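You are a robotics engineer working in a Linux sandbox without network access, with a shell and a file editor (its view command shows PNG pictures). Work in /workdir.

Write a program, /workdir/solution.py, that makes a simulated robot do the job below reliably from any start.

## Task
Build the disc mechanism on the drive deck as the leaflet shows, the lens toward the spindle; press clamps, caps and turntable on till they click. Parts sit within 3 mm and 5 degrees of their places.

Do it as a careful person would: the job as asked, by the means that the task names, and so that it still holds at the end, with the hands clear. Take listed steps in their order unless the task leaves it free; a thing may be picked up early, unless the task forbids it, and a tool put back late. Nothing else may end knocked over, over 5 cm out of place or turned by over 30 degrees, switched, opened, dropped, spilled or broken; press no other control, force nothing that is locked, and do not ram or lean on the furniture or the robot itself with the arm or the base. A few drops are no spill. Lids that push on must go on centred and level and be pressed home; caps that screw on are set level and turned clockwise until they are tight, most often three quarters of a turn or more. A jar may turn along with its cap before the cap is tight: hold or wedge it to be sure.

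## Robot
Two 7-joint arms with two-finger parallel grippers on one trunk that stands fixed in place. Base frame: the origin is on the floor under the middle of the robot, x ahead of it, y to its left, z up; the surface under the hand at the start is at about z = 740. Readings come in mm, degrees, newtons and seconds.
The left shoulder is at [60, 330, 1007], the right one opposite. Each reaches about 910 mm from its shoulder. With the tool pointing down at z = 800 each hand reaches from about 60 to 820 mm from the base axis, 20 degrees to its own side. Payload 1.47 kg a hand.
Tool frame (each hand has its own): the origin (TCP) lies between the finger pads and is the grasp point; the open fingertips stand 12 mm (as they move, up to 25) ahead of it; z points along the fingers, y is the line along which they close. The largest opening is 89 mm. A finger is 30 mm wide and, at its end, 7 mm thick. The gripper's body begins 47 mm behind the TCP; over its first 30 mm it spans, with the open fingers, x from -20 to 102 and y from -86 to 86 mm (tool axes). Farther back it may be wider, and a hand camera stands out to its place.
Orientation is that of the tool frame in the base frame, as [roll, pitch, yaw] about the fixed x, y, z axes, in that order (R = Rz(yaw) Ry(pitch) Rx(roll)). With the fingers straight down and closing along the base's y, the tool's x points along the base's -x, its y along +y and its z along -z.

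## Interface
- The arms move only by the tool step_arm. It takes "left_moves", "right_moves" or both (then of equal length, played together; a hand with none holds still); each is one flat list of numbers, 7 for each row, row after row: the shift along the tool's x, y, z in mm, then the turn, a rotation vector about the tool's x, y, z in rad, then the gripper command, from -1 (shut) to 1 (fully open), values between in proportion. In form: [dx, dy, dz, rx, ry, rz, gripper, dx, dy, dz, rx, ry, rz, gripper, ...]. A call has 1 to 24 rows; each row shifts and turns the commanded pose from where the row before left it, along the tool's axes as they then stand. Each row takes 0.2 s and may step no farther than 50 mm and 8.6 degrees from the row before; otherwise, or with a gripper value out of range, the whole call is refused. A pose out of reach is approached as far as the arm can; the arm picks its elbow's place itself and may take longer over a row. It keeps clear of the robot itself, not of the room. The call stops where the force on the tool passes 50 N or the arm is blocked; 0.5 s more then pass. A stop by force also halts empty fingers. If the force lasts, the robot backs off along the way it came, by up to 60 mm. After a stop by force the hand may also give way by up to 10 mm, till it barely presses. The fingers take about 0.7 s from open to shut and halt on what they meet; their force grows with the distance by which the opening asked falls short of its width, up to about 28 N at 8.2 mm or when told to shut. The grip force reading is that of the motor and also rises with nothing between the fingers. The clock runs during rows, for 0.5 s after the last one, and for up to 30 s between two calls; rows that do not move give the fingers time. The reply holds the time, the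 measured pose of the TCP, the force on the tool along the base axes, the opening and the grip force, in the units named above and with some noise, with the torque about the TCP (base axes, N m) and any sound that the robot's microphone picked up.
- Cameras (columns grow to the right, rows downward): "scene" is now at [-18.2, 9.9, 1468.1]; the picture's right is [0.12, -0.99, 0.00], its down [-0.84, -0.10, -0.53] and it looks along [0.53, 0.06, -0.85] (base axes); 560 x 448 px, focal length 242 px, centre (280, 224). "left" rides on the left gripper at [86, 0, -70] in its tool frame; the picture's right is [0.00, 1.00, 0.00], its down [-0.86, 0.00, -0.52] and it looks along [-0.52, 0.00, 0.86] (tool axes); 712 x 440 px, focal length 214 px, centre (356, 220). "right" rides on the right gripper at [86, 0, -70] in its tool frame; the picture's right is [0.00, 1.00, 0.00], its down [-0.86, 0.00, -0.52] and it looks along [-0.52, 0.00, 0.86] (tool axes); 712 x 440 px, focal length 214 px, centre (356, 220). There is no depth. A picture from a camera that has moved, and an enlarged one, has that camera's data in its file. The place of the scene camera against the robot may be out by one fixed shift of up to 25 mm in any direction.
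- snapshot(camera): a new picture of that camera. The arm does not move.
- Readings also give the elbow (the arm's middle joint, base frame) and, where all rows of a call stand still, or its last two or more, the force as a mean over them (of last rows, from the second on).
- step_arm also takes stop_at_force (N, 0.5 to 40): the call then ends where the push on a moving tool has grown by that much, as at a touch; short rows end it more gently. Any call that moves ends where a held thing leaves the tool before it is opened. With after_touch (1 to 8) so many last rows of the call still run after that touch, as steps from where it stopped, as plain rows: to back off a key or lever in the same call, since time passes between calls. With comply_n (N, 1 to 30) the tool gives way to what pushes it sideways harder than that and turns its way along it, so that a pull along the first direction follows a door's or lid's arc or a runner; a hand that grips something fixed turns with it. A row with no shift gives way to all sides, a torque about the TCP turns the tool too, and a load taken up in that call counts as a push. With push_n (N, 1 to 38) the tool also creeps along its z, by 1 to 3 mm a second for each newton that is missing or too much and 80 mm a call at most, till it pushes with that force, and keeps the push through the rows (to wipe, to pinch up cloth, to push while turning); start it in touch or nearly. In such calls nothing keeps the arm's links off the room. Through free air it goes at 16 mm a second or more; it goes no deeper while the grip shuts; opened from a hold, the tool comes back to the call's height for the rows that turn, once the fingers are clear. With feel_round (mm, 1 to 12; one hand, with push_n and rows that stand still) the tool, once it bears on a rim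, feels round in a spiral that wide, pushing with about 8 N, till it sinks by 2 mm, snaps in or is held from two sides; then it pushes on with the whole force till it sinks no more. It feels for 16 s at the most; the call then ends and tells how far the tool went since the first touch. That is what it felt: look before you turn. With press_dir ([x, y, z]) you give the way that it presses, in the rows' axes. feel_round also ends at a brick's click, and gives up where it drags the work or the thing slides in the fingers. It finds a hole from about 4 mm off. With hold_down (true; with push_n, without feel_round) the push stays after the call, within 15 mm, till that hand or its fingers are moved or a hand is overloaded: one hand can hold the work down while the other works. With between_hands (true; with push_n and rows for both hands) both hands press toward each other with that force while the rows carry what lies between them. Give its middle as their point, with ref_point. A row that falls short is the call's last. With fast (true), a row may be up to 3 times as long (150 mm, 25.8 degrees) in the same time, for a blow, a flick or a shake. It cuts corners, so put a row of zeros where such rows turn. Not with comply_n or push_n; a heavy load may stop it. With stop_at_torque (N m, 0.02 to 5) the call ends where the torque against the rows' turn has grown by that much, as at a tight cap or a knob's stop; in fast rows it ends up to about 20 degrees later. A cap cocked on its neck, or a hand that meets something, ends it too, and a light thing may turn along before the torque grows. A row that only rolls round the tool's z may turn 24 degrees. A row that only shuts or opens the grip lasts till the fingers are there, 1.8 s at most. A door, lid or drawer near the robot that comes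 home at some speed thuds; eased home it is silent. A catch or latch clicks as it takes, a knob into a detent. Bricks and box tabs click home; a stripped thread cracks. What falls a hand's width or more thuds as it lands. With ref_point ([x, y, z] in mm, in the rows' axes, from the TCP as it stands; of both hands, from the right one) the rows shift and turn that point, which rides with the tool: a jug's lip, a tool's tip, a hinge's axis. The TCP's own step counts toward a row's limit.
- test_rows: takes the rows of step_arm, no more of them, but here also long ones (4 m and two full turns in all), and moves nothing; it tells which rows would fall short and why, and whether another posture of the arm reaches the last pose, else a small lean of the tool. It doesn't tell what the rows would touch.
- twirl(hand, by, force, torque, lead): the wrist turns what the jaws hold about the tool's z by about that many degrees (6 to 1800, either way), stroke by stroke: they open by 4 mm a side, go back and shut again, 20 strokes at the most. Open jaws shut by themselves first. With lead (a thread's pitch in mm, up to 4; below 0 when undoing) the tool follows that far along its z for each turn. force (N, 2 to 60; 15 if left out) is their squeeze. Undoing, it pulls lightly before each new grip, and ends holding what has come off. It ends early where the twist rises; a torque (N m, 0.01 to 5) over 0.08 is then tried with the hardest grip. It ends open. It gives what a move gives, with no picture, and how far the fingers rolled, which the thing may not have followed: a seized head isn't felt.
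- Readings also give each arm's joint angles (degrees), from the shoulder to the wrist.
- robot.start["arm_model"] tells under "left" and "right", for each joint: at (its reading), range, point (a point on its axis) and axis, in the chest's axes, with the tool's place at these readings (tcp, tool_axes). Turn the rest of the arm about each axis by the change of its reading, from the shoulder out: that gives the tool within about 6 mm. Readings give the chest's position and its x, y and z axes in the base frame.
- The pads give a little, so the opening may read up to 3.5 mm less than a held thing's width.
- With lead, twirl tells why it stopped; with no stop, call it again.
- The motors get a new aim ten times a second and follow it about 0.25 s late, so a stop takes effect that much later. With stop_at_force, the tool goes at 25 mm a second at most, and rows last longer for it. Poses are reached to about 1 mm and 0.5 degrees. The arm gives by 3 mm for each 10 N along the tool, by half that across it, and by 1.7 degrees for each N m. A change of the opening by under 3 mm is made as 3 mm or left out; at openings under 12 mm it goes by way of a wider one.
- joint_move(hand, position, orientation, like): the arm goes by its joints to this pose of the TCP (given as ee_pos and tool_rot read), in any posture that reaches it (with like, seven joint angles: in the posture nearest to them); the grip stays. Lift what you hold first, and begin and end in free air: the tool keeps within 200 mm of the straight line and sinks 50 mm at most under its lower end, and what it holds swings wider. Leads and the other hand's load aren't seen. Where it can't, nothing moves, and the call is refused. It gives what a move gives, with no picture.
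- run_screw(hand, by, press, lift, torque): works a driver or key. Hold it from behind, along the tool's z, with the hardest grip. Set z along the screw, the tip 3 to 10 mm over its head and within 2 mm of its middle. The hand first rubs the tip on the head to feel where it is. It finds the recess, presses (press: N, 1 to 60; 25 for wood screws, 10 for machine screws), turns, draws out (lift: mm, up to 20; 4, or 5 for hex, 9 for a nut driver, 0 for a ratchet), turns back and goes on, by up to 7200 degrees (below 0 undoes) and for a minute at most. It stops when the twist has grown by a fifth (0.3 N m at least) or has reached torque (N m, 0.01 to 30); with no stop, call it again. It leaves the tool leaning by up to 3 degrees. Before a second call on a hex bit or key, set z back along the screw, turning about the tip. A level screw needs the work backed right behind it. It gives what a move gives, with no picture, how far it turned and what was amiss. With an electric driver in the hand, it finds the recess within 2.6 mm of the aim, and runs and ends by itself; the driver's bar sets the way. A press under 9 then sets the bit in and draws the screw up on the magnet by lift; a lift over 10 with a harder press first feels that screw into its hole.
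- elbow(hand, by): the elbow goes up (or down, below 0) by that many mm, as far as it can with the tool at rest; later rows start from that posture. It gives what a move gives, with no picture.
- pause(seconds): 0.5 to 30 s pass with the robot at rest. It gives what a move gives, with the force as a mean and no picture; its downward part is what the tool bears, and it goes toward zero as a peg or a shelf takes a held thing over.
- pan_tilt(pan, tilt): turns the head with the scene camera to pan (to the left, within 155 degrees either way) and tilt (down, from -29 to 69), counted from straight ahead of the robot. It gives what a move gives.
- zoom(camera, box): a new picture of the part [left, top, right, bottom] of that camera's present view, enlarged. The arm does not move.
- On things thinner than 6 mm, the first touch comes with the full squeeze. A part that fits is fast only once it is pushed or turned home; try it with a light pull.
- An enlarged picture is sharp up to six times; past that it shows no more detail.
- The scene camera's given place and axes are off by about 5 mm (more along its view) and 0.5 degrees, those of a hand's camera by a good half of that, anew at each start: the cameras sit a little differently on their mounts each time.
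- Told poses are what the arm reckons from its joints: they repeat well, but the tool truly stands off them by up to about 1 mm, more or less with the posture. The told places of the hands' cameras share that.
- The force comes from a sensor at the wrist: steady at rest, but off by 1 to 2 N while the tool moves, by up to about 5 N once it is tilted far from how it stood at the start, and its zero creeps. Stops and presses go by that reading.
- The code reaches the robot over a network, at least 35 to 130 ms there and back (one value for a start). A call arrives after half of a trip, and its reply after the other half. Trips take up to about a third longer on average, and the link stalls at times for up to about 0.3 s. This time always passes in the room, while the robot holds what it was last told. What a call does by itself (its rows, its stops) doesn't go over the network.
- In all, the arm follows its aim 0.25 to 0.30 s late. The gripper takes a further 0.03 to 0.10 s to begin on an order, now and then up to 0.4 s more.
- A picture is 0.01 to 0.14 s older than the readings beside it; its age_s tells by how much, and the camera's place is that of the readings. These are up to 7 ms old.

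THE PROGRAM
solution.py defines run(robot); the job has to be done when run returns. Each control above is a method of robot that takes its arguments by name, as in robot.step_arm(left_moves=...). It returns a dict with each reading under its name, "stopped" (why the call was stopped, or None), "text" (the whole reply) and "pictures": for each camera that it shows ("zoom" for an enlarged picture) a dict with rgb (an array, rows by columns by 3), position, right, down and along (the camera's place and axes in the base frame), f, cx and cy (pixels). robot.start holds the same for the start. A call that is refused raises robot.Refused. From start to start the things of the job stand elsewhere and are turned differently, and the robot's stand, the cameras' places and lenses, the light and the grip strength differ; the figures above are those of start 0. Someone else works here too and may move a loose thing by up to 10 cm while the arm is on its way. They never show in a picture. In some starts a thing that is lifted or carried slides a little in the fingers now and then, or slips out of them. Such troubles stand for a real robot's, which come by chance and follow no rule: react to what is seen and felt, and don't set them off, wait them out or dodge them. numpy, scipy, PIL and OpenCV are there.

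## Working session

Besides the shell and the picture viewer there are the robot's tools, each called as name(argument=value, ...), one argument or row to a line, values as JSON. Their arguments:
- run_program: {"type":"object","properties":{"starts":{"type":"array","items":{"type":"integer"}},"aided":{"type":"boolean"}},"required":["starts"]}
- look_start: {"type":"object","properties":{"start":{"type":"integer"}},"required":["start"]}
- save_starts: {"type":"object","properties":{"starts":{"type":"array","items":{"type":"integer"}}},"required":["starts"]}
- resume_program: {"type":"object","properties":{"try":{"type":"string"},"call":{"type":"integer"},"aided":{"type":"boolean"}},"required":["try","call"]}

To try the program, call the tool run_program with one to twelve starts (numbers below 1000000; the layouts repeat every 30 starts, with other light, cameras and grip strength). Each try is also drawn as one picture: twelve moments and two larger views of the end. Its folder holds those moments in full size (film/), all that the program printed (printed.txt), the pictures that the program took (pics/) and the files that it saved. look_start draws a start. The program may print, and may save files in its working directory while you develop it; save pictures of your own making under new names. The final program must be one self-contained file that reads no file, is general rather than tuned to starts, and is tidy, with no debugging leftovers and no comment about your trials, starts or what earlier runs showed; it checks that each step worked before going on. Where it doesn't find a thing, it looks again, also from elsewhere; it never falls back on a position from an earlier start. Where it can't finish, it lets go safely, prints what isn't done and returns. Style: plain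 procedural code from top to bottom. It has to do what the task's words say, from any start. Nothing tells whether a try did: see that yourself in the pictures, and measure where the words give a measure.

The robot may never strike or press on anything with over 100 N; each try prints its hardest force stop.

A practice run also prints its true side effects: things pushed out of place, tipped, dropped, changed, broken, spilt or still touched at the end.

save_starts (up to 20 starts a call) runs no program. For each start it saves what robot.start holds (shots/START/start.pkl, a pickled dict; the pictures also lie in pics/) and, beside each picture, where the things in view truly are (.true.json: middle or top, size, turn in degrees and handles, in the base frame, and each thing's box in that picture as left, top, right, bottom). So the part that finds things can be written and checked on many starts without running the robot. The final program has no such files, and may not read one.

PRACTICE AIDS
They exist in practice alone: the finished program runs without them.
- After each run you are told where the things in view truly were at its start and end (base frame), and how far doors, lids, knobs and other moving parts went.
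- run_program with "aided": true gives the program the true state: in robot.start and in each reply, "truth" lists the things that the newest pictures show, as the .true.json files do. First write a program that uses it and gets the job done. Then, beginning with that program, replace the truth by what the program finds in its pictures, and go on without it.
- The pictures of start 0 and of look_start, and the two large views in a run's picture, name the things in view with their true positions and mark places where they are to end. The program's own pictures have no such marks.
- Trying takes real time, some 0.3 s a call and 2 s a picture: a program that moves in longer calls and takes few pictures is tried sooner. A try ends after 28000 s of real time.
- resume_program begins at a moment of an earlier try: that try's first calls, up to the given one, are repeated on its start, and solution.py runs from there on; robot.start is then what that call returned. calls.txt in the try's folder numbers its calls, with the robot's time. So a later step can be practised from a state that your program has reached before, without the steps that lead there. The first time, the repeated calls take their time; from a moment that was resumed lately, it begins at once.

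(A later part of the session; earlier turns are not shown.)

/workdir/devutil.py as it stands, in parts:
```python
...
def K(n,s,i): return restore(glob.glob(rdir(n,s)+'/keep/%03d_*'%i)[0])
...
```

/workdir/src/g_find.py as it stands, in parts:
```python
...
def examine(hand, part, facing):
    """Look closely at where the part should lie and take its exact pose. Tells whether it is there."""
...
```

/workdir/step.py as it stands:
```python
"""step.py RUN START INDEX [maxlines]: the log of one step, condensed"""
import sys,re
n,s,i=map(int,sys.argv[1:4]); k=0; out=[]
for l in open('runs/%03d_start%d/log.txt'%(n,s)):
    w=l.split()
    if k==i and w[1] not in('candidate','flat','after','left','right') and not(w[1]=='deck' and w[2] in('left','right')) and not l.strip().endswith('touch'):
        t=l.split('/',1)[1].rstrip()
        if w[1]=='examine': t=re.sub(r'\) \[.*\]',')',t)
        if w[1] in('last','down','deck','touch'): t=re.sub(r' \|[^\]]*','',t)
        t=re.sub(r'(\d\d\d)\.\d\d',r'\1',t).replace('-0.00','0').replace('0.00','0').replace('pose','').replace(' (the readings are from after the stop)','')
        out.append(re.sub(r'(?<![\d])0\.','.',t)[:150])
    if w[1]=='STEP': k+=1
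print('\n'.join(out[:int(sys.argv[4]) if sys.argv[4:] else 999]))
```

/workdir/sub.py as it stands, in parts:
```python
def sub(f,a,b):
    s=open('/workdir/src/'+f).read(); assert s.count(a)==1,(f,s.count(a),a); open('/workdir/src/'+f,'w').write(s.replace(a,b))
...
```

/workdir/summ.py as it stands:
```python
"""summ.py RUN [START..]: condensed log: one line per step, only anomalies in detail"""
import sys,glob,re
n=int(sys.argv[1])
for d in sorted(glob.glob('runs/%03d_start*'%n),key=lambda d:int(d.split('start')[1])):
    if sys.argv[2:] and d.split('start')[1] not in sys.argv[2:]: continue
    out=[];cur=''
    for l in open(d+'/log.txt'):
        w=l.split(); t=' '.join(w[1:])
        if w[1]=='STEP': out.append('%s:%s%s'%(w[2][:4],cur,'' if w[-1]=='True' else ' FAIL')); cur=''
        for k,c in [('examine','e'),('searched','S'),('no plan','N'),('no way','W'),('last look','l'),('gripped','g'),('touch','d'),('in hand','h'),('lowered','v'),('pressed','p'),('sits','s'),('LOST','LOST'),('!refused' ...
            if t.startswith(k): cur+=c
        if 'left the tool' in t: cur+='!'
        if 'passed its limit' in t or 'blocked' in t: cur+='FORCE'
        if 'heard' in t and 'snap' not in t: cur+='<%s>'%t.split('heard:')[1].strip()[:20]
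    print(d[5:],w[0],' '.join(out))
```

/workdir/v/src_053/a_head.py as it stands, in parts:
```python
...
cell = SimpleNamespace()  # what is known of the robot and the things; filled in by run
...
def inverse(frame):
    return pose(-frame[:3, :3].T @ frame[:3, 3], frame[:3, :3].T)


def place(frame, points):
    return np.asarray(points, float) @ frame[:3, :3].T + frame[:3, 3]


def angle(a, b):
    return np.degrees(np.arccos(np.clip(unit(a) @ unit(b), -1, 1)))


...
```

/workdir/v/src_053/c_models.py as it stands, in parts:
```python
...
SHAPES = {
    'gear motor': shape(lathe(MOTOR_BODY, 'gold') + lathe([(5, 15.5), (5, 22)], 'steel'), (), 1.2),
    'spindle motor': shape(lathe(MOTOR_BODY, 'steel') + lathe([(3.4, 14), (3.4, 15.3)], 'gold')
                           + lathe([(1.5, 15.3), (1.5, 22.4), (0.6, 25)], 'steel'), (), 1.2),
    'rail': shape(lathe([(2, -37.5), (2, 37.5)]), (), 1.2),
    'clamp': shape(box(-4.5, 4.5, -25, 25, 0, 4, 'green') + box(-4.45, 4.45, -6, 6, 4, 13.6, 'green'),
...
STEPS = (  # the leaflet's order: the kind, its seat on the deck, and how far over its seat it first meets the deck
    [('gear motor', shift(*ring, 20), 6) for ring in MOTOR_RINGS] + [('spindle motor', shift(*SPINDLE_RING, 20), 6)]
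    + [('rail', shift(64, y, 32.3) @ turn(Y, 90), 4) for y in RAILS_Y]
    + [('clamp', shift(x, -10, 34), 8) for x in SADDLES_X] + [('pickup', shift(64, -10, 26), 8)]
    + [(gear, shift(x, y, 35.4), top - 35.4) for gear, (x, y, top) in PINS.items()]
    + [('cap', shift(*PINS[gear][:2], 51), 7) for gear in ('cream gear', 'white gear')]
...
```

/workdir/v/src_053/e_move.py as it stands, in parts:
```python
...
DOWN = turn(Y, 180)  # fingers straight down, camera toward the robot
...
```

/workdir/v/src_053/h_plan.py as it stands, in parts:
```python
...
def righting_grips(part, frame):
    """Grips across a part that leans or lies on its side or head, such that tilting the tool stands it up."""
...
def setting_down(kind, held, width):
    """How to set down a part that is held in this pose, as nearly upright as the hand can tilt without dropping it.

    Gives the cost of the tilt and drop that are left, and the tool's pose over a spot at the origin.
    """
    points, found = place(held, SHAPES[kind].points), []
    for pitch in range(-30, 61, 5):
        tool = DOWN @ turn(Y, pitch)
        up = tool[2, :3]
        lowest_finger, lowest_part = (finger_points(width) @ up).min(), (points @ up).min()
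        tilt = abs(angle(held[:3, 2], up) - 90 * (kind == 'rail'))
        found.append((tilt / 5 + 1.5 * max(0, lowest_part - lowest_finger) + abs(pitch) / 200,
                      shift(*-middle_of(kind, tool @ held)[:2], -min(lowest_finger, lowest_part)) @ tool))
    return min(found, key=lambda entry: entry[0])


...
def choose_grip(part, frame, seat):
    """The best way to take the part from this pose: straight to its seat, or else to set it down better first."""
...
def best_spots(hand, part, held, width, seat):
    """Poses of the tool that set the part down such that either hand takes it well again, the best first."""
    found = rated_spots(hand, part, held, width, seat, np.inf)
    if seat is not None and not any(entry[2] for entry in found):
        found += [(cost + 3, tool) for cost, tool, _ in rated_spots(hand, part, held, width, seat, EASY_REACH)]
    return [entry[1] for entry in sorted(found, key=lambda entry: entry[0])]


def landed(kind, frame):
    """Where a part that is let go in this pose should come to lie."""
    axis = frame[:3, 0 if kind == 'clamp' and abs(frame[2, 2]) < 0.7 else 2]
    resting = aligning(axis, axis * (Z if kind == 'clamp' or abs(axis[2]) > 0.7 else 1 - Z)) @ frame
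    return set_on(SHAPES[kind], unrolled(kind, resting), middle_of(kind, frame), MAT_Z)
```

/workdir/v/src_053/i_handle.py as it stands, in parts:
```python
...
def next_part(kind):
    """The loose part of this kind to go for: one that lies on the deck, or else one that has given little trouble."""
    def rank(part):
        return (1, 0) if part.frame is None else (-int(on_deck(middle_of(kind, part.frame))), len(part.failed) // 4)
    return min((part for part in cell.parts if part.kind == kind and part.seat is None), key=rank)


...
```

run_program(
  starts=[410,411,413,414,415,416,418,419],
  aided=true,
)

```text
start 410: the program ran to its end; ended at 1760 s after 1093 calls; force stops 0; side effects: none; picture: runs/055_start410/film.png
truly, at the start (base frame, mm): drive deck middle [517.0, 28.0, 777.0], turned -88.0 degrees; silver spindle motor middle [388.0, -99.0, 760.0], turned -53.0 degrees; gold gear motor middle [452.0, -265.0, 759.0], turned -141.0 degrees; gold gear motor middle [332.0, -273.0, 755.0], turned -120.0 degrees; large cream gear middle [460.0, 405.0, 755.0], turned -108.0 degrees; white gear middle [386.0, 293.0, 755.0], turned 171.0 degrees; orange gear middle [574.0, 335.0, 755.0], turned -165.0 degrees; small blue gear middle [370.0, 409.0, 754.0], turned -117.0 degrees; steel guide rail middle [495.0, -135.0, 750.0], turned 108.0 degrees; steel guide rail middle [639.0, -46.0, 750.0], turned -43.0 degrees; laser pickup middle [504.0, -332.0, 757.0], turned 142.0 degrees; red gear cap middle [524.0, 372.0, 754.0], turned -123.0 degrees; red gear cap middle [523.0, 326.0, 754.0], turned -45.0 degrees; green rail clamp middle [395.0, -353.0, 752.0], turned -47.0 degrees; green rail clamp middle [323.0, -206.0,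 747.0], turned -127.0 degrees; black turntable middle [526.0, 268.0, 755.0], turned -61.0 degrees
truly, at the end (base frame, mm): drive deck middle [516.0, 25.0, 777.0], turned -89.0 degrees; silver spindle motor middle [506.0, 23.0, 780.0], turned -79.0 degrees; gold gear motor middle [470.0, 113.0, 779.0], turned -69.0 degrees; gold gear motor middle [555.0, -61.0, 779.0], turned -48.0 degrees; large cream gear middle [460.0, 405.0, 755.0], turned -108.0 degrees; white gear middle [387.0, 293.0, 755.0], turned 171.0 degrees; orange gear middle [574.0, 335.0, 755.0], turned -165.0 degrees; small blue gear middle [370.0, 409.0, 753.0], turned -117.0 degrees; steel guide rail middle [486.0, -39.0, 780.0], turned 90.0 degrees; steel guide rail middle [526.0, -39.0, 780.0], turned -89.0 degrees; laser pickup middle [504.0, -332.0, 757.0], turned 142.0 degrees; red gear cap middle [524.0, 372.0, 754.0], turned -123.0 degrees; red gear cap middle [523.0, 326.0, 754.0], turned -45.0 degrees; green rail clamp middle [506.0, -5.0, 789.0], turned 91.0 degrees; green rail clamp middle [421.0, -276.0, 755.0], turned 45.0 degrees; black turntable middle [526.0, 268.0, 755.0], turned -61.0 degrees
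The gear motor slipped out of the fingers; looking for it.
The gear motor slipped out of the fingers; looking for it.
The spindle motor slipped out of the fingers; looking for it.
The rail slipped out of the fingers; looking for it.
The rail slipped out of the fingers; looking for it.
The clamp slipped out of the fingers; looking for it.
Not fitted: clamp, pickup, cream gear, orange gear, white gear, blue gear, cap, cap, turntable

start 411: the program ran to its end; ended at 2117 s after 1214 calls; force stops 0; side effects: none; picture: runs/055_start411/film.png
truly, at the start (base frame, mm): drive deck middle [521.0, -37.0, 777.0], turned -99.0 degrees; silver spindle motor middle [374.0, -412.0, 756.0], turned 91.0 degrees; gold gear motor middle [489.0, -426.0, 755.0], turned -43.0 degrees; gold gear motor middle [344.0, -141.0, 759.0], turned 40.0 degrees; large cream gear middle [397.0, 230.0, 755.0], turned 148.0 degrees; white gear middle [518.0, 227.0, 755.0], turned 102.0 degrees; orange gear middle [585.0, 282.0, 755.0], turned -85.0 degrees; small blue gear middle [453.0, 343.0, 755.0], turned 44.0 degrees; steel guide rail middle [422.0, -165.0, 750.0], turned 175.0 degrees; steel guide rail middle [540.0, -307.0, 750.0], turned -117.0 degrees; laser pickup middle [439.0, -316.0, 757.0], turned -89.0 degrees; red gear cap middle [573.0, 180.0, 754.0], turned -56.0 degrees; red gear cap middle [407.0, 293.0, 754.0], turned 145.0 degrees; green rail clamp middle [322.0, -372.0, 752.0], turned -132.0 degrees; green rail clamp middle [322.0, -296.0, 752.0], turned 82.0 degrees; black turntable middle [333.0, 44.0, 751.0], turned 3.0 degrees
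truly, at the end (base frame, mm): drive deck middle [521.0, -37.0, 777.0], turned -99.0 degrees; silver spindle motor middle [511.0, -38.0, 780.0], turned -177.0 degrees; gold gear motor middle [545.0, -129.0, 779.0], turned -123.0 degrees; gold gear motor middle [489.0, 56.0, 779.0], turned 75.0 degrees; large cream gear middle [538.0, 33.0, 791.0], turned 117.0 degrees; white gear middle [518.0, 227.0, 755.0], turned 102.0 degrees; orange gear middle [528.0, 79.0, 765.0], turned -4.0 degrees; small blue gear middle [453.0, 343.0, 755.0], turned 44.0 degrees; steel guide rail middle [521.0, -102.0, 780.0], turned 81.0 degrees; laser pickup middle [502.0, -98.0, 783.0], turned -98.0 degrees; red gear cap middle [574.0, 180.0, 754.0], turned -56.0 degrees; red gear cap middle [407.0, 293.0, 754.0], turned 145.0 degrees; green rail clamp middle [496.0, -132.0, 789.0], turned 82.0 degrees; green rail clamp middle [506.0, -65.0, 789.0], turned -98.0 degrees; black turntable middle [333.0, 44.0, 751.0], turned 2.0 degrees
The gear motor slipped out of the fingers; looking for it.
The gear motor slipped out of the fingers; looking for it.
The spindle motor slipped out of the fingers; looking for it.
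The rail slipped out of the fingers; looking for it.
The rail slipped out of the fingers; looking for it.
The clamp slipped out of the fingers; looking for it.
The clamp slipped out of the fingers; looking for it.
The pickup slipped out of the fingers; looking for it.
The cream gear slipped out of the fingers; looking for it.
The orange gear slipped out of the fingers; looking for it.
The orange gear slipped out of the fingers; looking for it.
Not fitted: orange gear, white gear, blue gear, cap, cap, turntable

start 413: the program ran to its end; ended at 2384 s after 1440 calls; force stops 0; side effects: none; picture: runs/055_start413/film.png
truly, at the start (base frame, mm): drive deck middle [522.0, -54.0, 777.0], turned -101.0 degrees; silver spindle motor middle [443.0, -357.0, 760.0], turned -163.0 degrees; gold gear motor middle [460.0, -251.0, 759.0], turned -66.0 degrees; gold gear motor middle [402.0, -211.0, 759.0], turned 107.0 degrees; large cream gear middle [531.0, 346.0, 753.0], turned 136.0 degrees; white gear middle [591.0, 135.0, 755.0], turned -54.0 degrees; orange gear middle [632.0, 275.0, 755.0], turned 11.0 degrees; small blue gear middle [385.0, 170.0, 755.0], turned 172.0 degrees; steel guide rail middle [388.0, -395.0, 750.0], turned -74.0 degrees; steel guide rail middle [558.0, -320.0, 750.0], turned -16.0 degrees; laser pickup middle [490.0, -442.0, 755.0], turned 167.0 degrees; red gear cap middle [575.0, 257.0, 754.0], turned 1.0 degrees; red gear cap middle [464.0, 326.0, 754.0], turned 26.0 degrees; green rail clamp middle [345.0, -174.0, 752.0], turned -6.0 degrees; green rail clamp middle [348.0, 45.0, 751.0], turned 169.0 degrees; black turntable middle [348.0, -109.0, 755.0], turned 134.0 degrees
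truly, at the end (base frame, mm): drive deck middle [522.0, -54.0, 777.0], turned -101.0 degrees; silver spindle motor middle [512.0, -54.0, 780.0], turned -135.0 degrees; gold gear motor middle [495.0, 41.0, 779.0], turned -90.0 degrees; gold gear motor middle [543.0, -147.0, 779.0], turned 69.0 degrees; large cream gear middle [542.0, 15.0, 791.0], turned 101.0 degrees; white gear middle [547.0, -122.0, 791.0], turned -40.0 degrees; orange gear middle [498.0, 21.0, 791.0], turned -62.0 degrees; small blue gear middle [580.0, 59.0, 757.0], turned 92.0 degrees; laser pickup middle [499.0, -114.0, 783.0], turned -101.0 degrees; red gear cap middle [576.0, 257.0, 754.0], turned 1.0 degrees; red gear cap middle [464.0, 326.0, 754.0], turned 26.0 degrees; green rail clamp middle [506.0, -81.0, 789.0], turned 79.0 degrees; green rail clamp middle [493.0, -148.0, 789.0], turned 79.0 degrees; black turntable middle [348.0, -110.0, 755.0], turned 134.0 degrees
The gear motor slipped out of the fingers; looking for it.
The gear motor slipped out of the fingers; looking for it.
The spindle motor slipped out of the fingers; looking for it.
The rail slipped out of the fingers; looking for it.
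The rail slipped out of the fingers; looking for it.
The clamp slipped out of the fingers; looking for it.
The clamp slipped out of the fingers; looking for it.
The pickup slipped out of the fingers; looking for it.
The cream gear slipped out of the fingers; looking for it.
The orange gear slipped out of the fingers; looking for it.
The white gear slipped out of the fingers; looking for it.
The blue gear slipped out of the fingers; looking for it.
Not fitted: blue gear, cap, cap, turntable

start 414: the program ran to its end; ended at 1858 s after 1241 calls; force stops 0; side effects: none; picture: runs/055_start414/film.png
truly, at the start (base frame, mm): drive deck middle [560.0, -107.0, 777.0], turned 113.0 degrees; silver spindle motor middle [381.0, -341.0, 760.0], turned 13.0 degrees; gold gear motor middle [497.0, -333.0, 759.0], turned 3.0 degrees; gold gear motor middle [400.0, -253.0, 759.0], turned -173.0 degrees; large cream gear middle [437.0, 230.0, 755.0], turned 32.0 degrees; white gear middle [448.0, 138.0, 755.0], turned 96.0 degrees; orange gear middle [535.0, 304.0, 747.0], turned 80.0 degrees; small blue gear middle [516.0, 136.0, 755.0], turned -40.0 degrees; steel guide rail middle [382.0, -411.0, 750.0], turned -65.0 degrees; steel guide rail middle [612.0, -295.0, 750.0], turned -38.0 degrees; laser pickup middle [518.0, -395.0, 757.0], turned -68.0 degrees; red gear cap middle [444.0, 335.0, 746.0], turned -41.0 degrees; red gear cap middle [523.0, 180.0, 754.0], turned -14.0 degrees; green rail clamp middle [379.0, -302.0, 752.0], turned 85.0 degrees; green rail clamp middle [386.0, -475.0, 752.0], turned 85.0 degrees; black turntable middle [649.0, 176.0, 755.0], turned 71.0 degrees
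truly, at the end (base frame, mm): drive deck middle [561.0, -108.0, 777.0], turned 113.0 degrees; silver spindle motor middle [569.0, -102.0, 780.0], turned 160.0 degrees; gold gear motor middle [637.0, -170.0, 779.0], turned -102.0 degrees; gold gear motor middle [492.0, -43.0, 779.0], turned 157.0 degrees; large cream gear middle [583.0, -176.0, 791.0], turned 34.0 degrees; white gear middle [501.0, -65.0, 791.0], turned -130.0 degrees; orange gear middle [623.0, -155.0, 791.0], turned -178.0 degrees; small blue gear middle [547.0, -155.0, 791.0], turned -118.0 degrees; steel guide rail middle [563.0, -37.0, 780.0], turned -67.0 degrees; steel guide rail middle [526.0, -53.0, 780.0], turned -67.0 degrees; laser pickup middle [544.0, -45.0, 783.0], turned 113.0 degrees; red gear cap middle [501.0, -66.0, 805.0], turned -55.0 degrees; red gear cap middle [583.0, -176.0, 805.0], turned -12.0 degrees; green rail clamp middle [558.0, -76.0, 789.0], turned -67.0 degrees; green rail clamp middle [531.0, -14.0, 789.0], turned 114.0 degrees; black turntable middle [569.0, -102.0, 791.0], turned 50.0 degrees
The gear motor slipped out of the fingers; looking for it.
The gear motor slipped out of the fingers; looking for it.
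The spindle motor slipped out of the fingers; looking for it.
The rail slipped out of the fingers; looking for it.
The rail slipped out of the fingers; looking for it.
The clamp slipped out of the fingers; looking for it.
The clamp slipped out of the fingers; looking for it.
The pickup slipped out of the fingers; looking for it.
The cream gear slipped out of the fingers; looking for it.
The orange gear slipped out of the fingers; looking for it.
The white gear slipped out of the fingers; looking for it.
The blue gear slipped out of the fingers; looking for it.
The cap slipped out of the fingers; looking for it.
The cap slipped out of the fingers; looking for it.
The turntable slipped out of the fingers; looking for it.
The mechanism is built.

start 415: the program ran to its end; ended at 2075 s after 1415 calls; force stops 0; side effects: none; picture: runs/055_start415/film.png
truly, at the start (base frame, mm): drive deck middle [615.0, -54.0, 777.0], turned -88.0 degrees; silver spindle motor middle [530.0, -450.0, 756.0], turned -160.0 degrees; gold gear motor middle [471.0, -158.0, 759.0], turned -142.0 degrees; gold gear motor middle [607.0, -195.0, 759.0], turned -128.0 degrees; large cream gear middle [581.0, 135.0, 755.0], turned -7.0 degrees; white gear middle [641.0, 261.0, 755.0], turned 102.0 degrees; orange gear middle [567.0, 355.0, 747.0], turned -93.0 degrees; small blue gear middle [436.0, 365.0, 747.0], turned 124.0 degrees; steel guide rail middle [596.0, -292.0, 750.0], turned -60.0 degrees; steel guide rail middle [730.0, -357.0, 750.0], turned 143.0 degrees; laser pickup middle [530.0, -327.0, 757.0], turned -29.0 degrees; red gear cap middle [478.0, 199.0, 754.0], turned -88.0 degrees; red gear cap middle [528.0, 305.0, 754.0], turned 87.0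 degrees; green rail clamp middle [663.0, -315.0, 752.0], turned -162.0 degrees; green rail clamp middle [454.0, -350.0, 752.0], turned 150.0 degrees; black turntable middle [412.0, 189.0, 752.0], turned -127.0 degrees
truly, at the end (base frame, mm): drive deck middle [616.0, -54.0, 777.0], turned -88.0 degrees; silver spindle motor middle [606.0, -56.0, 780.0], turned 0.0 degrees; gold gear motor middle [657.0, -139.0, 779.0], turned -56.0 degrees; gold gear motor middle [568.0, 33.0, 779.0], turned -114.0 degrees; large cream gear middle [620.0, 19.0, 791.0], turned 3.0 degrees; white gear middle [656.0, -114.0, 791.0], turned 93.0 degrees; orange gear middle [576.0, 13.0, 791.0], turned -168.0 degrees; small blue gear middle [645.0, -14.0, 791.0], turned 69.0 degrees; steel guide rail middle [628.0, -117.0, 780.0], turned 92.0 degrees; steel guide rail middle [589.0, -119.0, 780.0], turned -88.0 degrees; laser pickup middle [609.0, -118.0, 783.0], turned -88.0 degrees; red gear cap middle [620.0, 19.0, 805.0], turned -118.0 degrees; red gear cap middle [656.0, -114.0, 805.0], turned 86.0 degrees; green rail clamp middle [607.0, -84.0, 789.0], turned 92.0 degrees; green rail clamp middle [610.0, -152.0, 789.0], turned -88.0 degrees; black turntable middle [606.0, -56.0, 791.0], turned 125.0 degrees
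The gear motor slipped out of the fingers; looking for it.
The gear motor slipped out of the fingers; looking for it.
The spindle motor slipped out of the fingers; looking for it.
The rail slipped out of the fingers; looking for it.
The rail slipped out of the fingers; looking for it.
The clamp slipped out of the fingers; looking for it.
The clamp slipped out of the fingers; looking for it.
The pickup slipped out of the fingers; looking for it.
The cream gear slipped out of the fingers; looking for it.
The orange gear slipped out of the fingers; looking for it.
The white gear slipped out of the fingers; looking for it.
The blue gear slipped out of the fingers; looking for it.
The cap slipped out of the fingers; looking for it.
The cap slipped out of the fingers; looking for it.
The turntable slipped out of the fingers; looking for it.
The mechanism is built.

start 416: the program ran to its end; ended at 3530 s after 1392 calls; force stops 0; side effects: none; picture: runs/055_start416/film.png
truly, at the start (base frame, mm): drive deck middle [605.0, 42.0, 777.0], turned 172.0 degrees; silver spindle motor middle [540.0, -118.0, 760.0], turned 146.0 degrees; gold gear motor middle [650.0, -210.0, 759.0], turned 117.0 degrees; gold gear motor middle [647.0, -341.0, 755.0], turned -176.0 degrees; large cream gear middle [431.0, 277.0, 755.0], turned 177.0 degrees; white gear middle [370.0, 367.0, 755.0], turned 103.0 degrees; orange gear middle [524.0, 254.0, 755.0], turned 90.0 degrees; small blue gear middle [626.0, 407.0, 755.0], turned 39.0 degrees; steel guide rail middle [682.0, -90.0, 750.0], turned 173.0 degrees; steel guide rail middle [731.0, -86.0, 750.0], turned -133.0 degrees; laser pickup middle [529.0, -276.0, 757.0], turned -20.0 degrees; red gear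 cap middle [489.0, 499.0, 746.0], turned -50.0 degrees; red gear cap middle [603.0, 354.0, 754.0], turned 107.0 degrees; green rail clamp middle [597.0, -103.0, 752.0], turned 112.0 degrees; green rail clamp middle [678.0, -282.0, 752.0], turned 5.0 degrees; black turntable middle [549.0, 338.0, 755.0], turned -20.0 degrees
truly, at the end (base frame, mm): drive deck middle [605.0, 42.0, 777.0], turned 172.0 degrees; silver spindle motor middle [540.0, -118.0, 760.0], turned 146.0 degrees; gold gear motor middle [797.0, -64.0, 759.0], turned 126.0 degrees; gold gear motor middle [698.0, 74.0, 779.0], turned -95.0 degrees; large cream gear middle [431.0, 277.0, 755.0], turned 177.0 degrees; white gear middle [370.0, 367.0, 755.0], turned 103.0 degrees; orange gear middle [524.0, 254.0, 755.0], turned 90.0 degrees; small blue gear middle [626.0, 407.0, 755.0], turned 39.0 degrees; steel guide rail middle [682.0, -90.0, 750.0], turned 173.0 degrees; steel guide rail middle [731.0, -86.0, 750.0], turned -133.0 degrees; laser pickup middle [529.0, -276.0, 757.0], turned -20.0 degrees; red gear cap middle [603.0, 354.0, 754.0], turned 107.0 degrees; green rail clamp middle [597.0, -103.0, 752.0], turned 112.0 degrees; green rail clamp middle [678.0, -282.0, 752.0], turned 5.0 degrees; black turntable middle [549.0, 338.0, 755.0], turned -20.0 degrees
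The gear motor slipped out of the fingers; looking for it.
Not fitted: gear motor, spindle motor, rail, rail, clamp, clamp, pickup, cream gear, orange gear, white gear, blue gear, cap, cap, turntable

start 418: the program ran to its end; ended at 3485 s after 1766 calls; force stops 0; side effects: none; picture: runs/055_start418/film.png
truly, at the start (base frame, mm): drive deck middle [557.0, -14.0, 777.0], turned -19.0 degrees; silver spindle motor middle [346.0, -296.0, 760.0], turned -99.0 degrees; gold gear motor middle [497.0, -161.0, 759.0], turned 149.0 degrees; gold gear motor middle [305.0, -255.0, 759.0], turned 65.0 degrees; large cream gear middle [670.0, 292.0, 755.0], turned 17.0 degrees; white gear middle [556.0, 189.0, 755.0], turned 156.0 degrees; orange gear middle [619.0, 216.0, 755.0], turned -103.0 degrees; small blue gear middle [533.0, 410.0, 747.0], turned 60.0 degrees; steel guide rail middle [526.0, -272.0, 750.0], turned -50.0 degrees; steel guide rail middle [606.0, -279.0, 750.0], turned 64.0 degrees; laser pickup middle [504.0, -351.0, 757.0], turned -7.0 degrees; red gear cap middle [480.0, 308.0, 754.0], turned -28.0 degrees; red gear cap middle [507.0, 258.0, 754.0], turned -69.0 degrees; green rail clamp middle [428.0, -262.0, 752.0], turned -19.0 degrees; green rail clamp middle [374.0, -104.0, 752.0], turned 170.0 degrees; black turntable middle [599.0, 383.0, 747.0], turned -107.0 degrees
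truly, at the end (base frame, mm): drive deck middle [557.0, -14.0, 777.0], turned -19.0 degrees; silver spindle motor middle [556.0, -23.0, 780.0], turned -134.0 degrees; gold gear motor middle [651.0, -7.0, 779.0], turned 97.0 degrees; gold gear motor middle [460.0, -27.0, 779.0], turned 69.0 degrees; large cream gear middle [492.0, 17.0, 791.0], turned -1.0 degrees; white gear middle [628.0, 2.0, 791.0], turned 97.0 degrees; orange gear middle [480.0, -26.0, 791.0], turned -161.0 degrees; small blue gear middle [532.0, 28.0, 791.0], turned 85.0 degrees; steel guide rail middle [621.0, -26.0, 780.0], turned -19.0 degrees; steel guide rail middle [608.0, -63.0, 780.0], turned 161.0 degrees; laser pickup middle [615.0, -45.0, 783.0], turned -19.0 degrees; red gear cap middle [492.0, 17.0, 805.0], turned -61.0 degrees; red gear cap middle [629.0, 2.0, 805.0], turned -76.0 degrees; green rail clamp middle [582.0, -33.0, 789.0], turned 160.0 degrees; green rail clamp middle [646.0, -56.0, 789.0], turned -20.0 degrees; black turntable middle [556.0, -23.0, 791.0], turned -117.0 degrees
The gear motor slipped out of the fingers; looking for it.
The gear motor slipped out of the fingers; looking for it.
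The spindle motor slipped out of the fingers; looking for it.
The rail slipped out of the fingers; looking for it.
The rail slipped out of the fingers; looking for it.
The clamp slipped out of the fingers; looking for it.
The clamp slipped out of the fingers; looking for it.
The pickup slipped out of the fingers; looking for it.
The cream gear slipped out of the fingers; looking for it.
The orange gear slipped out of the fingers; looking for it.
The white gear slipped out of the fingers; looking for it.
The blue gear slipped out of the fingers; looking for it.
The cap slipped out of the fingers; looking for it.
The cap slipped out of the fingers; looking for it.
The turntable slipped out of the fingers; looking for it.
The mechanism is built.

start 419: the program ran to its end; ended at 2352 s after 1479 calls; force stops 0; side effects: none; picture: runs/055_start419/film.png
truly, at the start (base frame, mm): drive deck middle [438.0, 28.0, 777.0], turned -82.0 degrees; silver spindle motor middle [442.0, -235.0, 760.0], turned 122.0 degrees; gold gear motor middle [554.0, -257.0, 759.0], turned -149.0 degrees; gold gear motor middle [492.0, -270.0, 759.0], turned -93.0 degrees; large cream gear middle [290.0, 336.0, 755.0], turned -89.0 degrees; white gear middle [497.0, 428.0, 755.0], turned -49.0 degrees; orange gear middle [401.0, 255.0, 755.0], turned -32.0 degrees; small blue gear middle [496.0, 314.0, 755.0], turned 69.0 degrees; steel guide rail middle [462.0, -139.0, 750.0], turned -21.0 degrees; steel guide rail middle [737.0, -237.0, 750.0], turned 103.0 degrees; laser pickup middle [536.0, -334.0, 757.0], turned 135.0 degrees; red gear cap middle [488.0, 354.0, 754.0], turned -148.0 degrees; red gear cap middle [407.0, 472.0, 746.0], turned -120.0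 degrees; green rail clamp middle [608.0, -49.0, 752.0], turned -84.0 degrees; green rail clamp middle [582.0, -132.0, 752.0], turned 159.0 degrees; black turntable middle [523.0, 234.0, 755.0], turned -177.0 degrees
truly, at the end (base frame, mm): drive deck middle [438.0, 28.0, 777.0], turned -82.0 degrees; silver spindle motor middle [429.0, 25.0, 780.0], turned 33.0 degrees; gold gear motor middle [381.0, 109.0, 779.0], turned -176.0 degrees; gold gear motor middle [489.0, -53.0, 779.0], turned -95.0 degrees; large cream gear middle [434.0, 100.0, 791.0], turned -97.0 degrees; white gear middle [485.0, -28.0, 791.0], turned -152.0 degrees; orange gear middle [391.0, 90.0, 791.0], turned -61.0 degrees; small blue gear middle [463.0, 70.0, 791.0], turned 56.0 degrees; steel guide rail middle [418.0, -40.0, 780.0], turned -82.0 degrees; steel guide rail middle [457.0, -34.0, 780.0], turned 98.0 degrees; laser pickup middle [437.0, -37.0, 783.0], turned -82.0 degrees; red gear cap middle [434.0, 100.0, 805.0], turned 21.0 degrees; red gear cap middle [485.0, -28.0, 805.0], turned -158.0 degrees; green rail clamp middle [443.0, -71.0, 789.0], turned -81.0 degrees; green rail clamp middle [433.0, -3.0, 789.0], turned -82.0 degrees; black turntable middle [429.0, 25.0, 791.0], turned 170.0 degrees
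The gear motor slipped out of the fingers; looking for it.
The gear motor slipped out of the fingers; looking for it.
The spindle motor slipped out of the fingers; looking for it.
The rail slipped out of the fingers; looking for it.
The rail slipped out of the fingers; looking for it.
The clamp slipped out of the fingers; looking for it.
The clamp slipped out of the fingers; looking for it.
The pickup slipped out of the fingers; looking for it.
The cream gear slipped out of the fingers; looking for it.
The orange gear slipped out of the fingers; looking for it.
The white gear slipped out of the fingers; looking for it.
The blue gear slipped out of the fingers; looking for it.
The cap slipped out of the fingers; looking for it.
The cap slipped out of the fingers; looking for it.
The turntable slipped out of the fingers; looking for it.
The mechanism is built.
```

```bash
cd /workdir; python3 summ.py 55 | cut -c1-700
```

```text
055_start410 2860/c1091/k116 gear:elg<thud>WLOSTeeSelghvs gear:elgWLOSTeeSelgdelghvs spin:elgWLOSTelghvs rail:elgWLOSTeelgv rail:elgWLOSTelgv clam:elgdelgRdelgWLOSTelghvp clam:elgdelgdeelgRdeelgRdeelgRdeelgRdeelgRdeelgRdeelgRdeelgRdeelgRdeelgRdeelgRd FAIL
055_start411 3477/c1213/k184 gear:elgWLOSTeeSelghvs gear:elgWLOSTeeSeelgdelghvs spin:elgWLOSTelghvs rail:elgWLOSTelgv rail:elgWLOSTelgv clam:elgdelgWLOSTeSelgdelgdelghvp clam:elgdelgWLOSTelghvp pick:elg!WLOSTeeSelghvs crea:elgWLOSTelghvs oran:elgWLOSTeeSelgdelg!WLOSTeSeSeeSSeSS FAIL
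055_start413 3971/c1438/k186 gear:elgWLOSTeSeeSelghvs gear:elgWLOSTeeelgdelgdelgdelghvs spin:elgWLOSTelghvs rail:elgWLOSTelgv rail:elg!WLOSTeeSelgv clam:elgdelgWLOSTeeelgdelghvp clam:elgdelgdelgWLOSTelgdelghvp pick:elgWLOSTeeSeelelelgdeelgdelghvs crea:elgWLOSTelghvs oran:elgWLOSTelghvs whit:elg<thud>WLOSTelghvs blue:elgWLOSTeSeNeNeNeNeNeNeNeNeNeNeNeNeNeNeNeNeNeNeNeNeNeN FAIL
055_start414 3022/c1239/k149 gear:elgWLOSTeeSelghvs gear:elgWLOSTelghvs spin:elgWLOSTelghvs rail:eelgWLOSTeelgv rail:elgWLOSTelgv clam:elgdelgWLOSTelghvp clam:elgRdelgWLOSTelghvp pick:elgWLOSTeeSeelgRRdelghvs crea:elgWLOSTeelghvs oran:elgWLOSTelghvs whit:elgWLOSTeeelgRRRRRRRRdeelghvs blue:elgWLOSTelghvs cap:elgWLOSTeSelghvpp cap:elg<thud>WLOSTelghvpp turn:elgWLOSTelghvp
055_start415 3462/c1413/k162 gear:elgWLOSTeSelgdelghvs gear:elgWLOSTeSelghvs spin:elgWLOSTelghvs rail:elgWLOSTelgv rail:eelgelgWLOSTelgv clam:elgdelgdelgWLOSTelgdelghvp clam:elgRdelgWLOSTelghvp pick:elgWLOSTeeSelgdelghvs crea:elgWLOSTelghvs oran:elgWLOSTelghvs whit:elg<thud>WLOSTelghvs blue:elgWLOSTelghvs cap:elgWLOSTelghvpp cap:elgWLOSTeSelgdelgdelgdelghvpp turn:elgWLOSTeSelghvpp
055_start416 5939/c1391/k346 gear:elgWLOSTeeSSSSSSSSSSSSSSSSSSSelghvs gear:SSSSSSSS FAIL
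055_start418 5832/c1764/k277 gear:elgWLOSTelghvs gear:elg<thud>WLOSTelghvs spin:elgWLOSTeeSeeSSeSeeSeeSSeeSeeSeeSeSeeSeelgSelgdelghvs rail:elgWLOSTelgv rail:elgWLOSTeelgv clam:elgRdelgWLOSTelghvp clam:eelgRdelgWLOSTelghvp pick:elgWLOSTelghvs crea:elgWLOSTeelghvs oran:elgWLOSTelghvs whit:elgWLOSTeelghvs blue:elgWLOSTelghvs cap:elgWLOSTelghvp cap:elg<thud>WLOSTelghvpp turn:elgWLOSTelghvpp
055_start419 4144/c1477/k192 gear:elgWLOSTeSeeSelgdelghvs gear:elelgWLOSTeeSelghvs spin:SelgWLOSTeeSeSeeSeSeeSelgdelghvs rail:elgWLOSTelgv rail:eelgWLOSTelgv clam:elgdelgdelgWLOSTelghvp clam:elgdelgWLOSTelghvp pick:elg<thud>WLOSTelghvs crea:elgWLOSTelghvs oran:elgWLOSTelghvs whit:elgWLOSTelghvs blue:elgWLOSTelghvs cap:elgWLOSTeeSelgRdelghvpp cap:elg<thud>WLOSTelghvpp turn:elgWLOSTelghvp
```

```bash
cd /workdir && python3 step.py 55 410 6 48
```

```text
c640/k80 examine clamp 6.70 .85 .93 ([322 -204 753] z[.01 0 -1.00] h-127.5) 0
c640/k80 planned []
c640/k80 plan right 37.91 21 False ([321 -204 769] z[-.39 .31 -.87] h-37.3)
c645/k80 last look .94 [-.37 .06 0]
c650/k81 down [.68 -.77 .80] [.30 .40 .40]
c652/k81 gripped 9.20 27.20 [.20 .40 .10] [.58 -.77 .80 | -.20 -.10 -.25]
c653/k81 set down ([451 -264 771] z[-.43 -.75 -.50] h-120.0) [26.82 44.44 0 97.66 -28.31 92.92 160]
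c657/k81 touch [.68 -.07 1.66] [.40 .40 .60]
c667/k82 examine clamp 4.83 .54 .77 ([431 -301 762] z[0 0 -1.00] h-29.7) 0
c667/k82 planned []
c667/k82 plan right 37.56 21 False ([432 -299 776] z[-.25 -.43 -.87] h60.3)
c671/k82 last look .64 [-.17 -1.11 0]
c676/k83 down [-.07 .17 .70] [.20 .40 1.90]
c678/k83 gripped 9.20 28.10 [.40 .20 -.10] [-.77 .37 .60 | -.05 .12 -.50]
c679/k83 set down ([465 -289 774] z[-.61 .61 -.50] h135.0) [-11.50 45.46 0 95.18 28.66 94.09 -159]
c683/k83 touch [.03 -.18 6.69] [.10 .20 .50]
c692/k84 examine clamp 4.01 .58 .86 ([433 -257 761] z[0 0 -1.00] h-135.2) 0
c703/k85 examine clamp 7.24 .78 .95 ([429 -253 761] z[0 0 -1.00] h-135.2) 0
c703/k85 planned []
c703/k85 plan right 37.74 21 False ([431 -255 777] z[-.35 .36 -.87] h-45.1)
c708/k85 last look .97 [-.34 .42 0]
c713/k86 down [-.06 -.45 .84] [.40 .60 .70]
c715/k86 gripped 9.20 28.10 [.30 .30 -.20] [-.06 -.55 .84 | .15 -.01 -.06]
c716/k86 set down ([456 -309 775] z[-.61 .61 -.50] h135.0) [-13.77 44.80 0 96.20 26.79 94.43 -160]
c718/k86   !refused joint_move it found no way there; nothing moved
c722/k86 touch [-.50 -.16 -.11] [.40 0 .80]
c733/k87 examine clamp 4.57 .45 .85 ([423 -278 761] z[-.13 -.11 -.99] h-134.8) 0
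c739/k88 examine clamp 7.49 .77 .95 ([420 -275 761] z[0 .01 -1.00] h-134.9) 0
c739/k88 planned []
c739/k88 plan right 37.67 21 False ([422 -277 777] z[-.35 .36 -.87] h-44.7)
c743/k88 last look .97 [-.38 .65 0]
c748/k89 down [.45 -.44 .70] [0 -1.10 2.80]
c750/k89 gripped 9.20 27.70 [-.20 -1.40 3.10] [-.35 -.54 .60 | -.09 .09 -.42]
c751/k89 set down ([465 -289 775] z[-.61 .61 -.50] h135.0) [-11.56 45.51 0 94.98 28.62 94.23 -159]
c753/k89   !refused joint_move it found no way there; nothing moved
c757/k89 touch [-.07 .33 -.19] [.30 -.20 .70]
c768/k90 examine clamp 4.43 .57 .86 ([433 -257 761] z[0 0 -1.00] h-134.9) 0
c779/k91 examine clamp 7.30 .76 .94 ([430 -254 762] z[0 .01 -1.00] h-134.9) 0
c779/k91 planned []
c779/k91 plan right 37.68 21 False ([431 -256 777] z[-.35 .36 -.87] h-44.7)
c784/k91 last look .96 [.29 .08 0]
c789/k92 down [-.37 .25 .65] [1.30 -.50 1.40]
c791/k92 gripped 8.80 27.60 [-.40 -1.60 3.20] [-1.17 -.15 .25 | -.09 .09 -.22]
c792/k92 set down ([456 -309 775] z[-.61 .61 -.50] h135.0) [-13.74 44.78 0 96.29 26.81 94.36 -160]
c794/k92   !refused joint_move it found no way there; nothing moved
c798/k92 touch [-.50 .24 .03] [.20 -.30 .60]
c809/k93 examine clamp 4.16 .56 .86 ([423 -277 762] z[0 0 -1.00] h-135.0) 0
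c815/k94 examine clamp 7.12 .75 .93 ([420 -274 762] z[0 0 -1.00] h-135.0) 0
```

```bash
cd /workdir && export OMP_NUM_THREADS=1 OPENBLAS_NUM_THREADS=1 && cp -r src v/src_055 && cat > /tmp/e4.py <<'EOF'
from sub import *
sub('h_plan.py','''        tilt = abs(angle(held[:3, 2], up) - 90 * (kind == 'rail'))
''','''        tilt = abs(angle(held[:3, 2], up) - 90 * (kind == 'rail'))
        if kind == 'clamp' and tilt > 70 and abs(held[:3, 1] @ up) > abs(held[:3, 0] @ up):
            tilt = 180  # from its end it topples onto its tab
''')
EOF
PYTHONPATH=. python3 /tmp/e4.py; cat > q18.py <<'EOF'
from devutil import *
import devutil as D
D.note=lambda *a:None; D.keep=lambda *a,**k:None
n,s,i,step=map(int,sys.argv[1:5])
d=K(n,s,i); k=d['kind']; part=next_part(k); D.stereo_views=lambda *a:d['views']
for p in cell.parts: vars(p).setdefault('turnings',[])
print(examine('left',part,DOWN),part.frame[:3,3].round(),part.frame[2,:3].round(2))
gs=sorted(righting_grips(part,part.frame),key=lambda g:g.cost)
for w in sorted({g.width for g in gs}):
    g=next(g for g in gs if g.width==w); c,t=setting_down(k,inverse(g.tool),w); f=t@inverse(g.tool)
    print(' w',w,'cost %.1f'%g.cost,'up',f[2,:3].round(2),'drop %.1f'%place(f,SHAPES[k].points)[:,2].min())
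for _ in range(4):
    plan=choose_grip(part,part.frame,STEPS[step][1]); print(plan and (plan.hand,round(plan.cost,1),plan.width,plan.home is not None))
    if not plan or plan.home is not None: break
    sp=best_spots(plan.hand,part,inverse(plan.tool),plan.width,STEPS[step][1]); f=sp[0]@inverse(plan.tool)
    part.frame=landed(k,f); print('   let go',f[2,:3].round(2),'drop %.1f'%(place(f,SHAPES[k].points)[:,2].min()-748),'->',part.frame[:3,3].round(),part.frame[2,:3].round(2))
EOF
python3 q18.py 55 410 80 6; python3 q18.py 55 410 85 6;  python3 step.py 55 410 5 60 | grep -E "examine|plan |touch"
```

```text
True [ 323. -205.  754.] [-0.01 -0.   -1.  ]
 w 9 cost 38.8 up [ 0.   -0.26 -0.96] drop 0.0
 w 50 cost 26.3 up [-0.87 -0.   -0.49] drop 0.0
('right', np.float64(42.2), 50, False)
   let go [-0.87 -0.   -0.49] drop -0.0 -> [ 453. -166.  752.] [-1. -0. -0.]
('right', np.float64(24.6), 50, False)
   let go [-0.5  -0.    0.87] drop -0.0 -> [ 458. -204.  748.] [-0. -0.  1.]
('right', np.float64(5.1), 9, True)
True [ 430. -254.  762.] [-0.  0. -1.]
 w 9 cost 38.8 up [-0.   -0.26 -0.97] drop 0.0
 w 50 cost 22.5 up [-0.97  0.   -0.25] drop -0.0
('right', np.float64(38.6), 50, False)
   let go [-0.97  0.   -0.25] drop -0.0 -> [ 494. -248.  752.] [-1. -0. -0.]
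('right', np.float64(24.7), 50, False)
   let go [-0.5  -0.    0.87] drop -0.0 -> [ 458. -214.  748.] [0. 0. 1.]
('right', np.float64(5.2), 9, True)
c521/k69 examine clamp 6.67 .81 .98 ([401 -353 752] z[-1.00 .09 -.02] h33.0) 0
c521/k69 plan right 29.55 62 False ([391 -352 771] z[0 0 -1.00] h-5.5)
c534/k70 touch [.25 .44 2.17] [.50 -.10 1.10]
c546/k71 examine clamp 7.23 .79 .95 ([453 -233 752] z[-.97 -.25 0] h46.9) 0
c546/k71 plan left 24.42 62 False ([439 -236 771] z[0 0 -1.00] h-165.4)
c564/k72 touch [.27 -.03 1.13] [-3.70 1.30 2.80]
c575/k73 examine clamp 8.10 .74 .90 ([447 -229 748] z[0 0 1.00] h120.2) 0
c575/k73 plan left 5.49 21 True ([447 -229 778] z[0 0 -1.00] h30.2)
c605/k75 examine clamp 7.89 .71 .96 ([485 -154 747] z[0 0 1.00] h110.0) 0
c605/k75 plan right 4.92 21 True ([485 -154 778] z[0 0 -1.00] h20.0)
```

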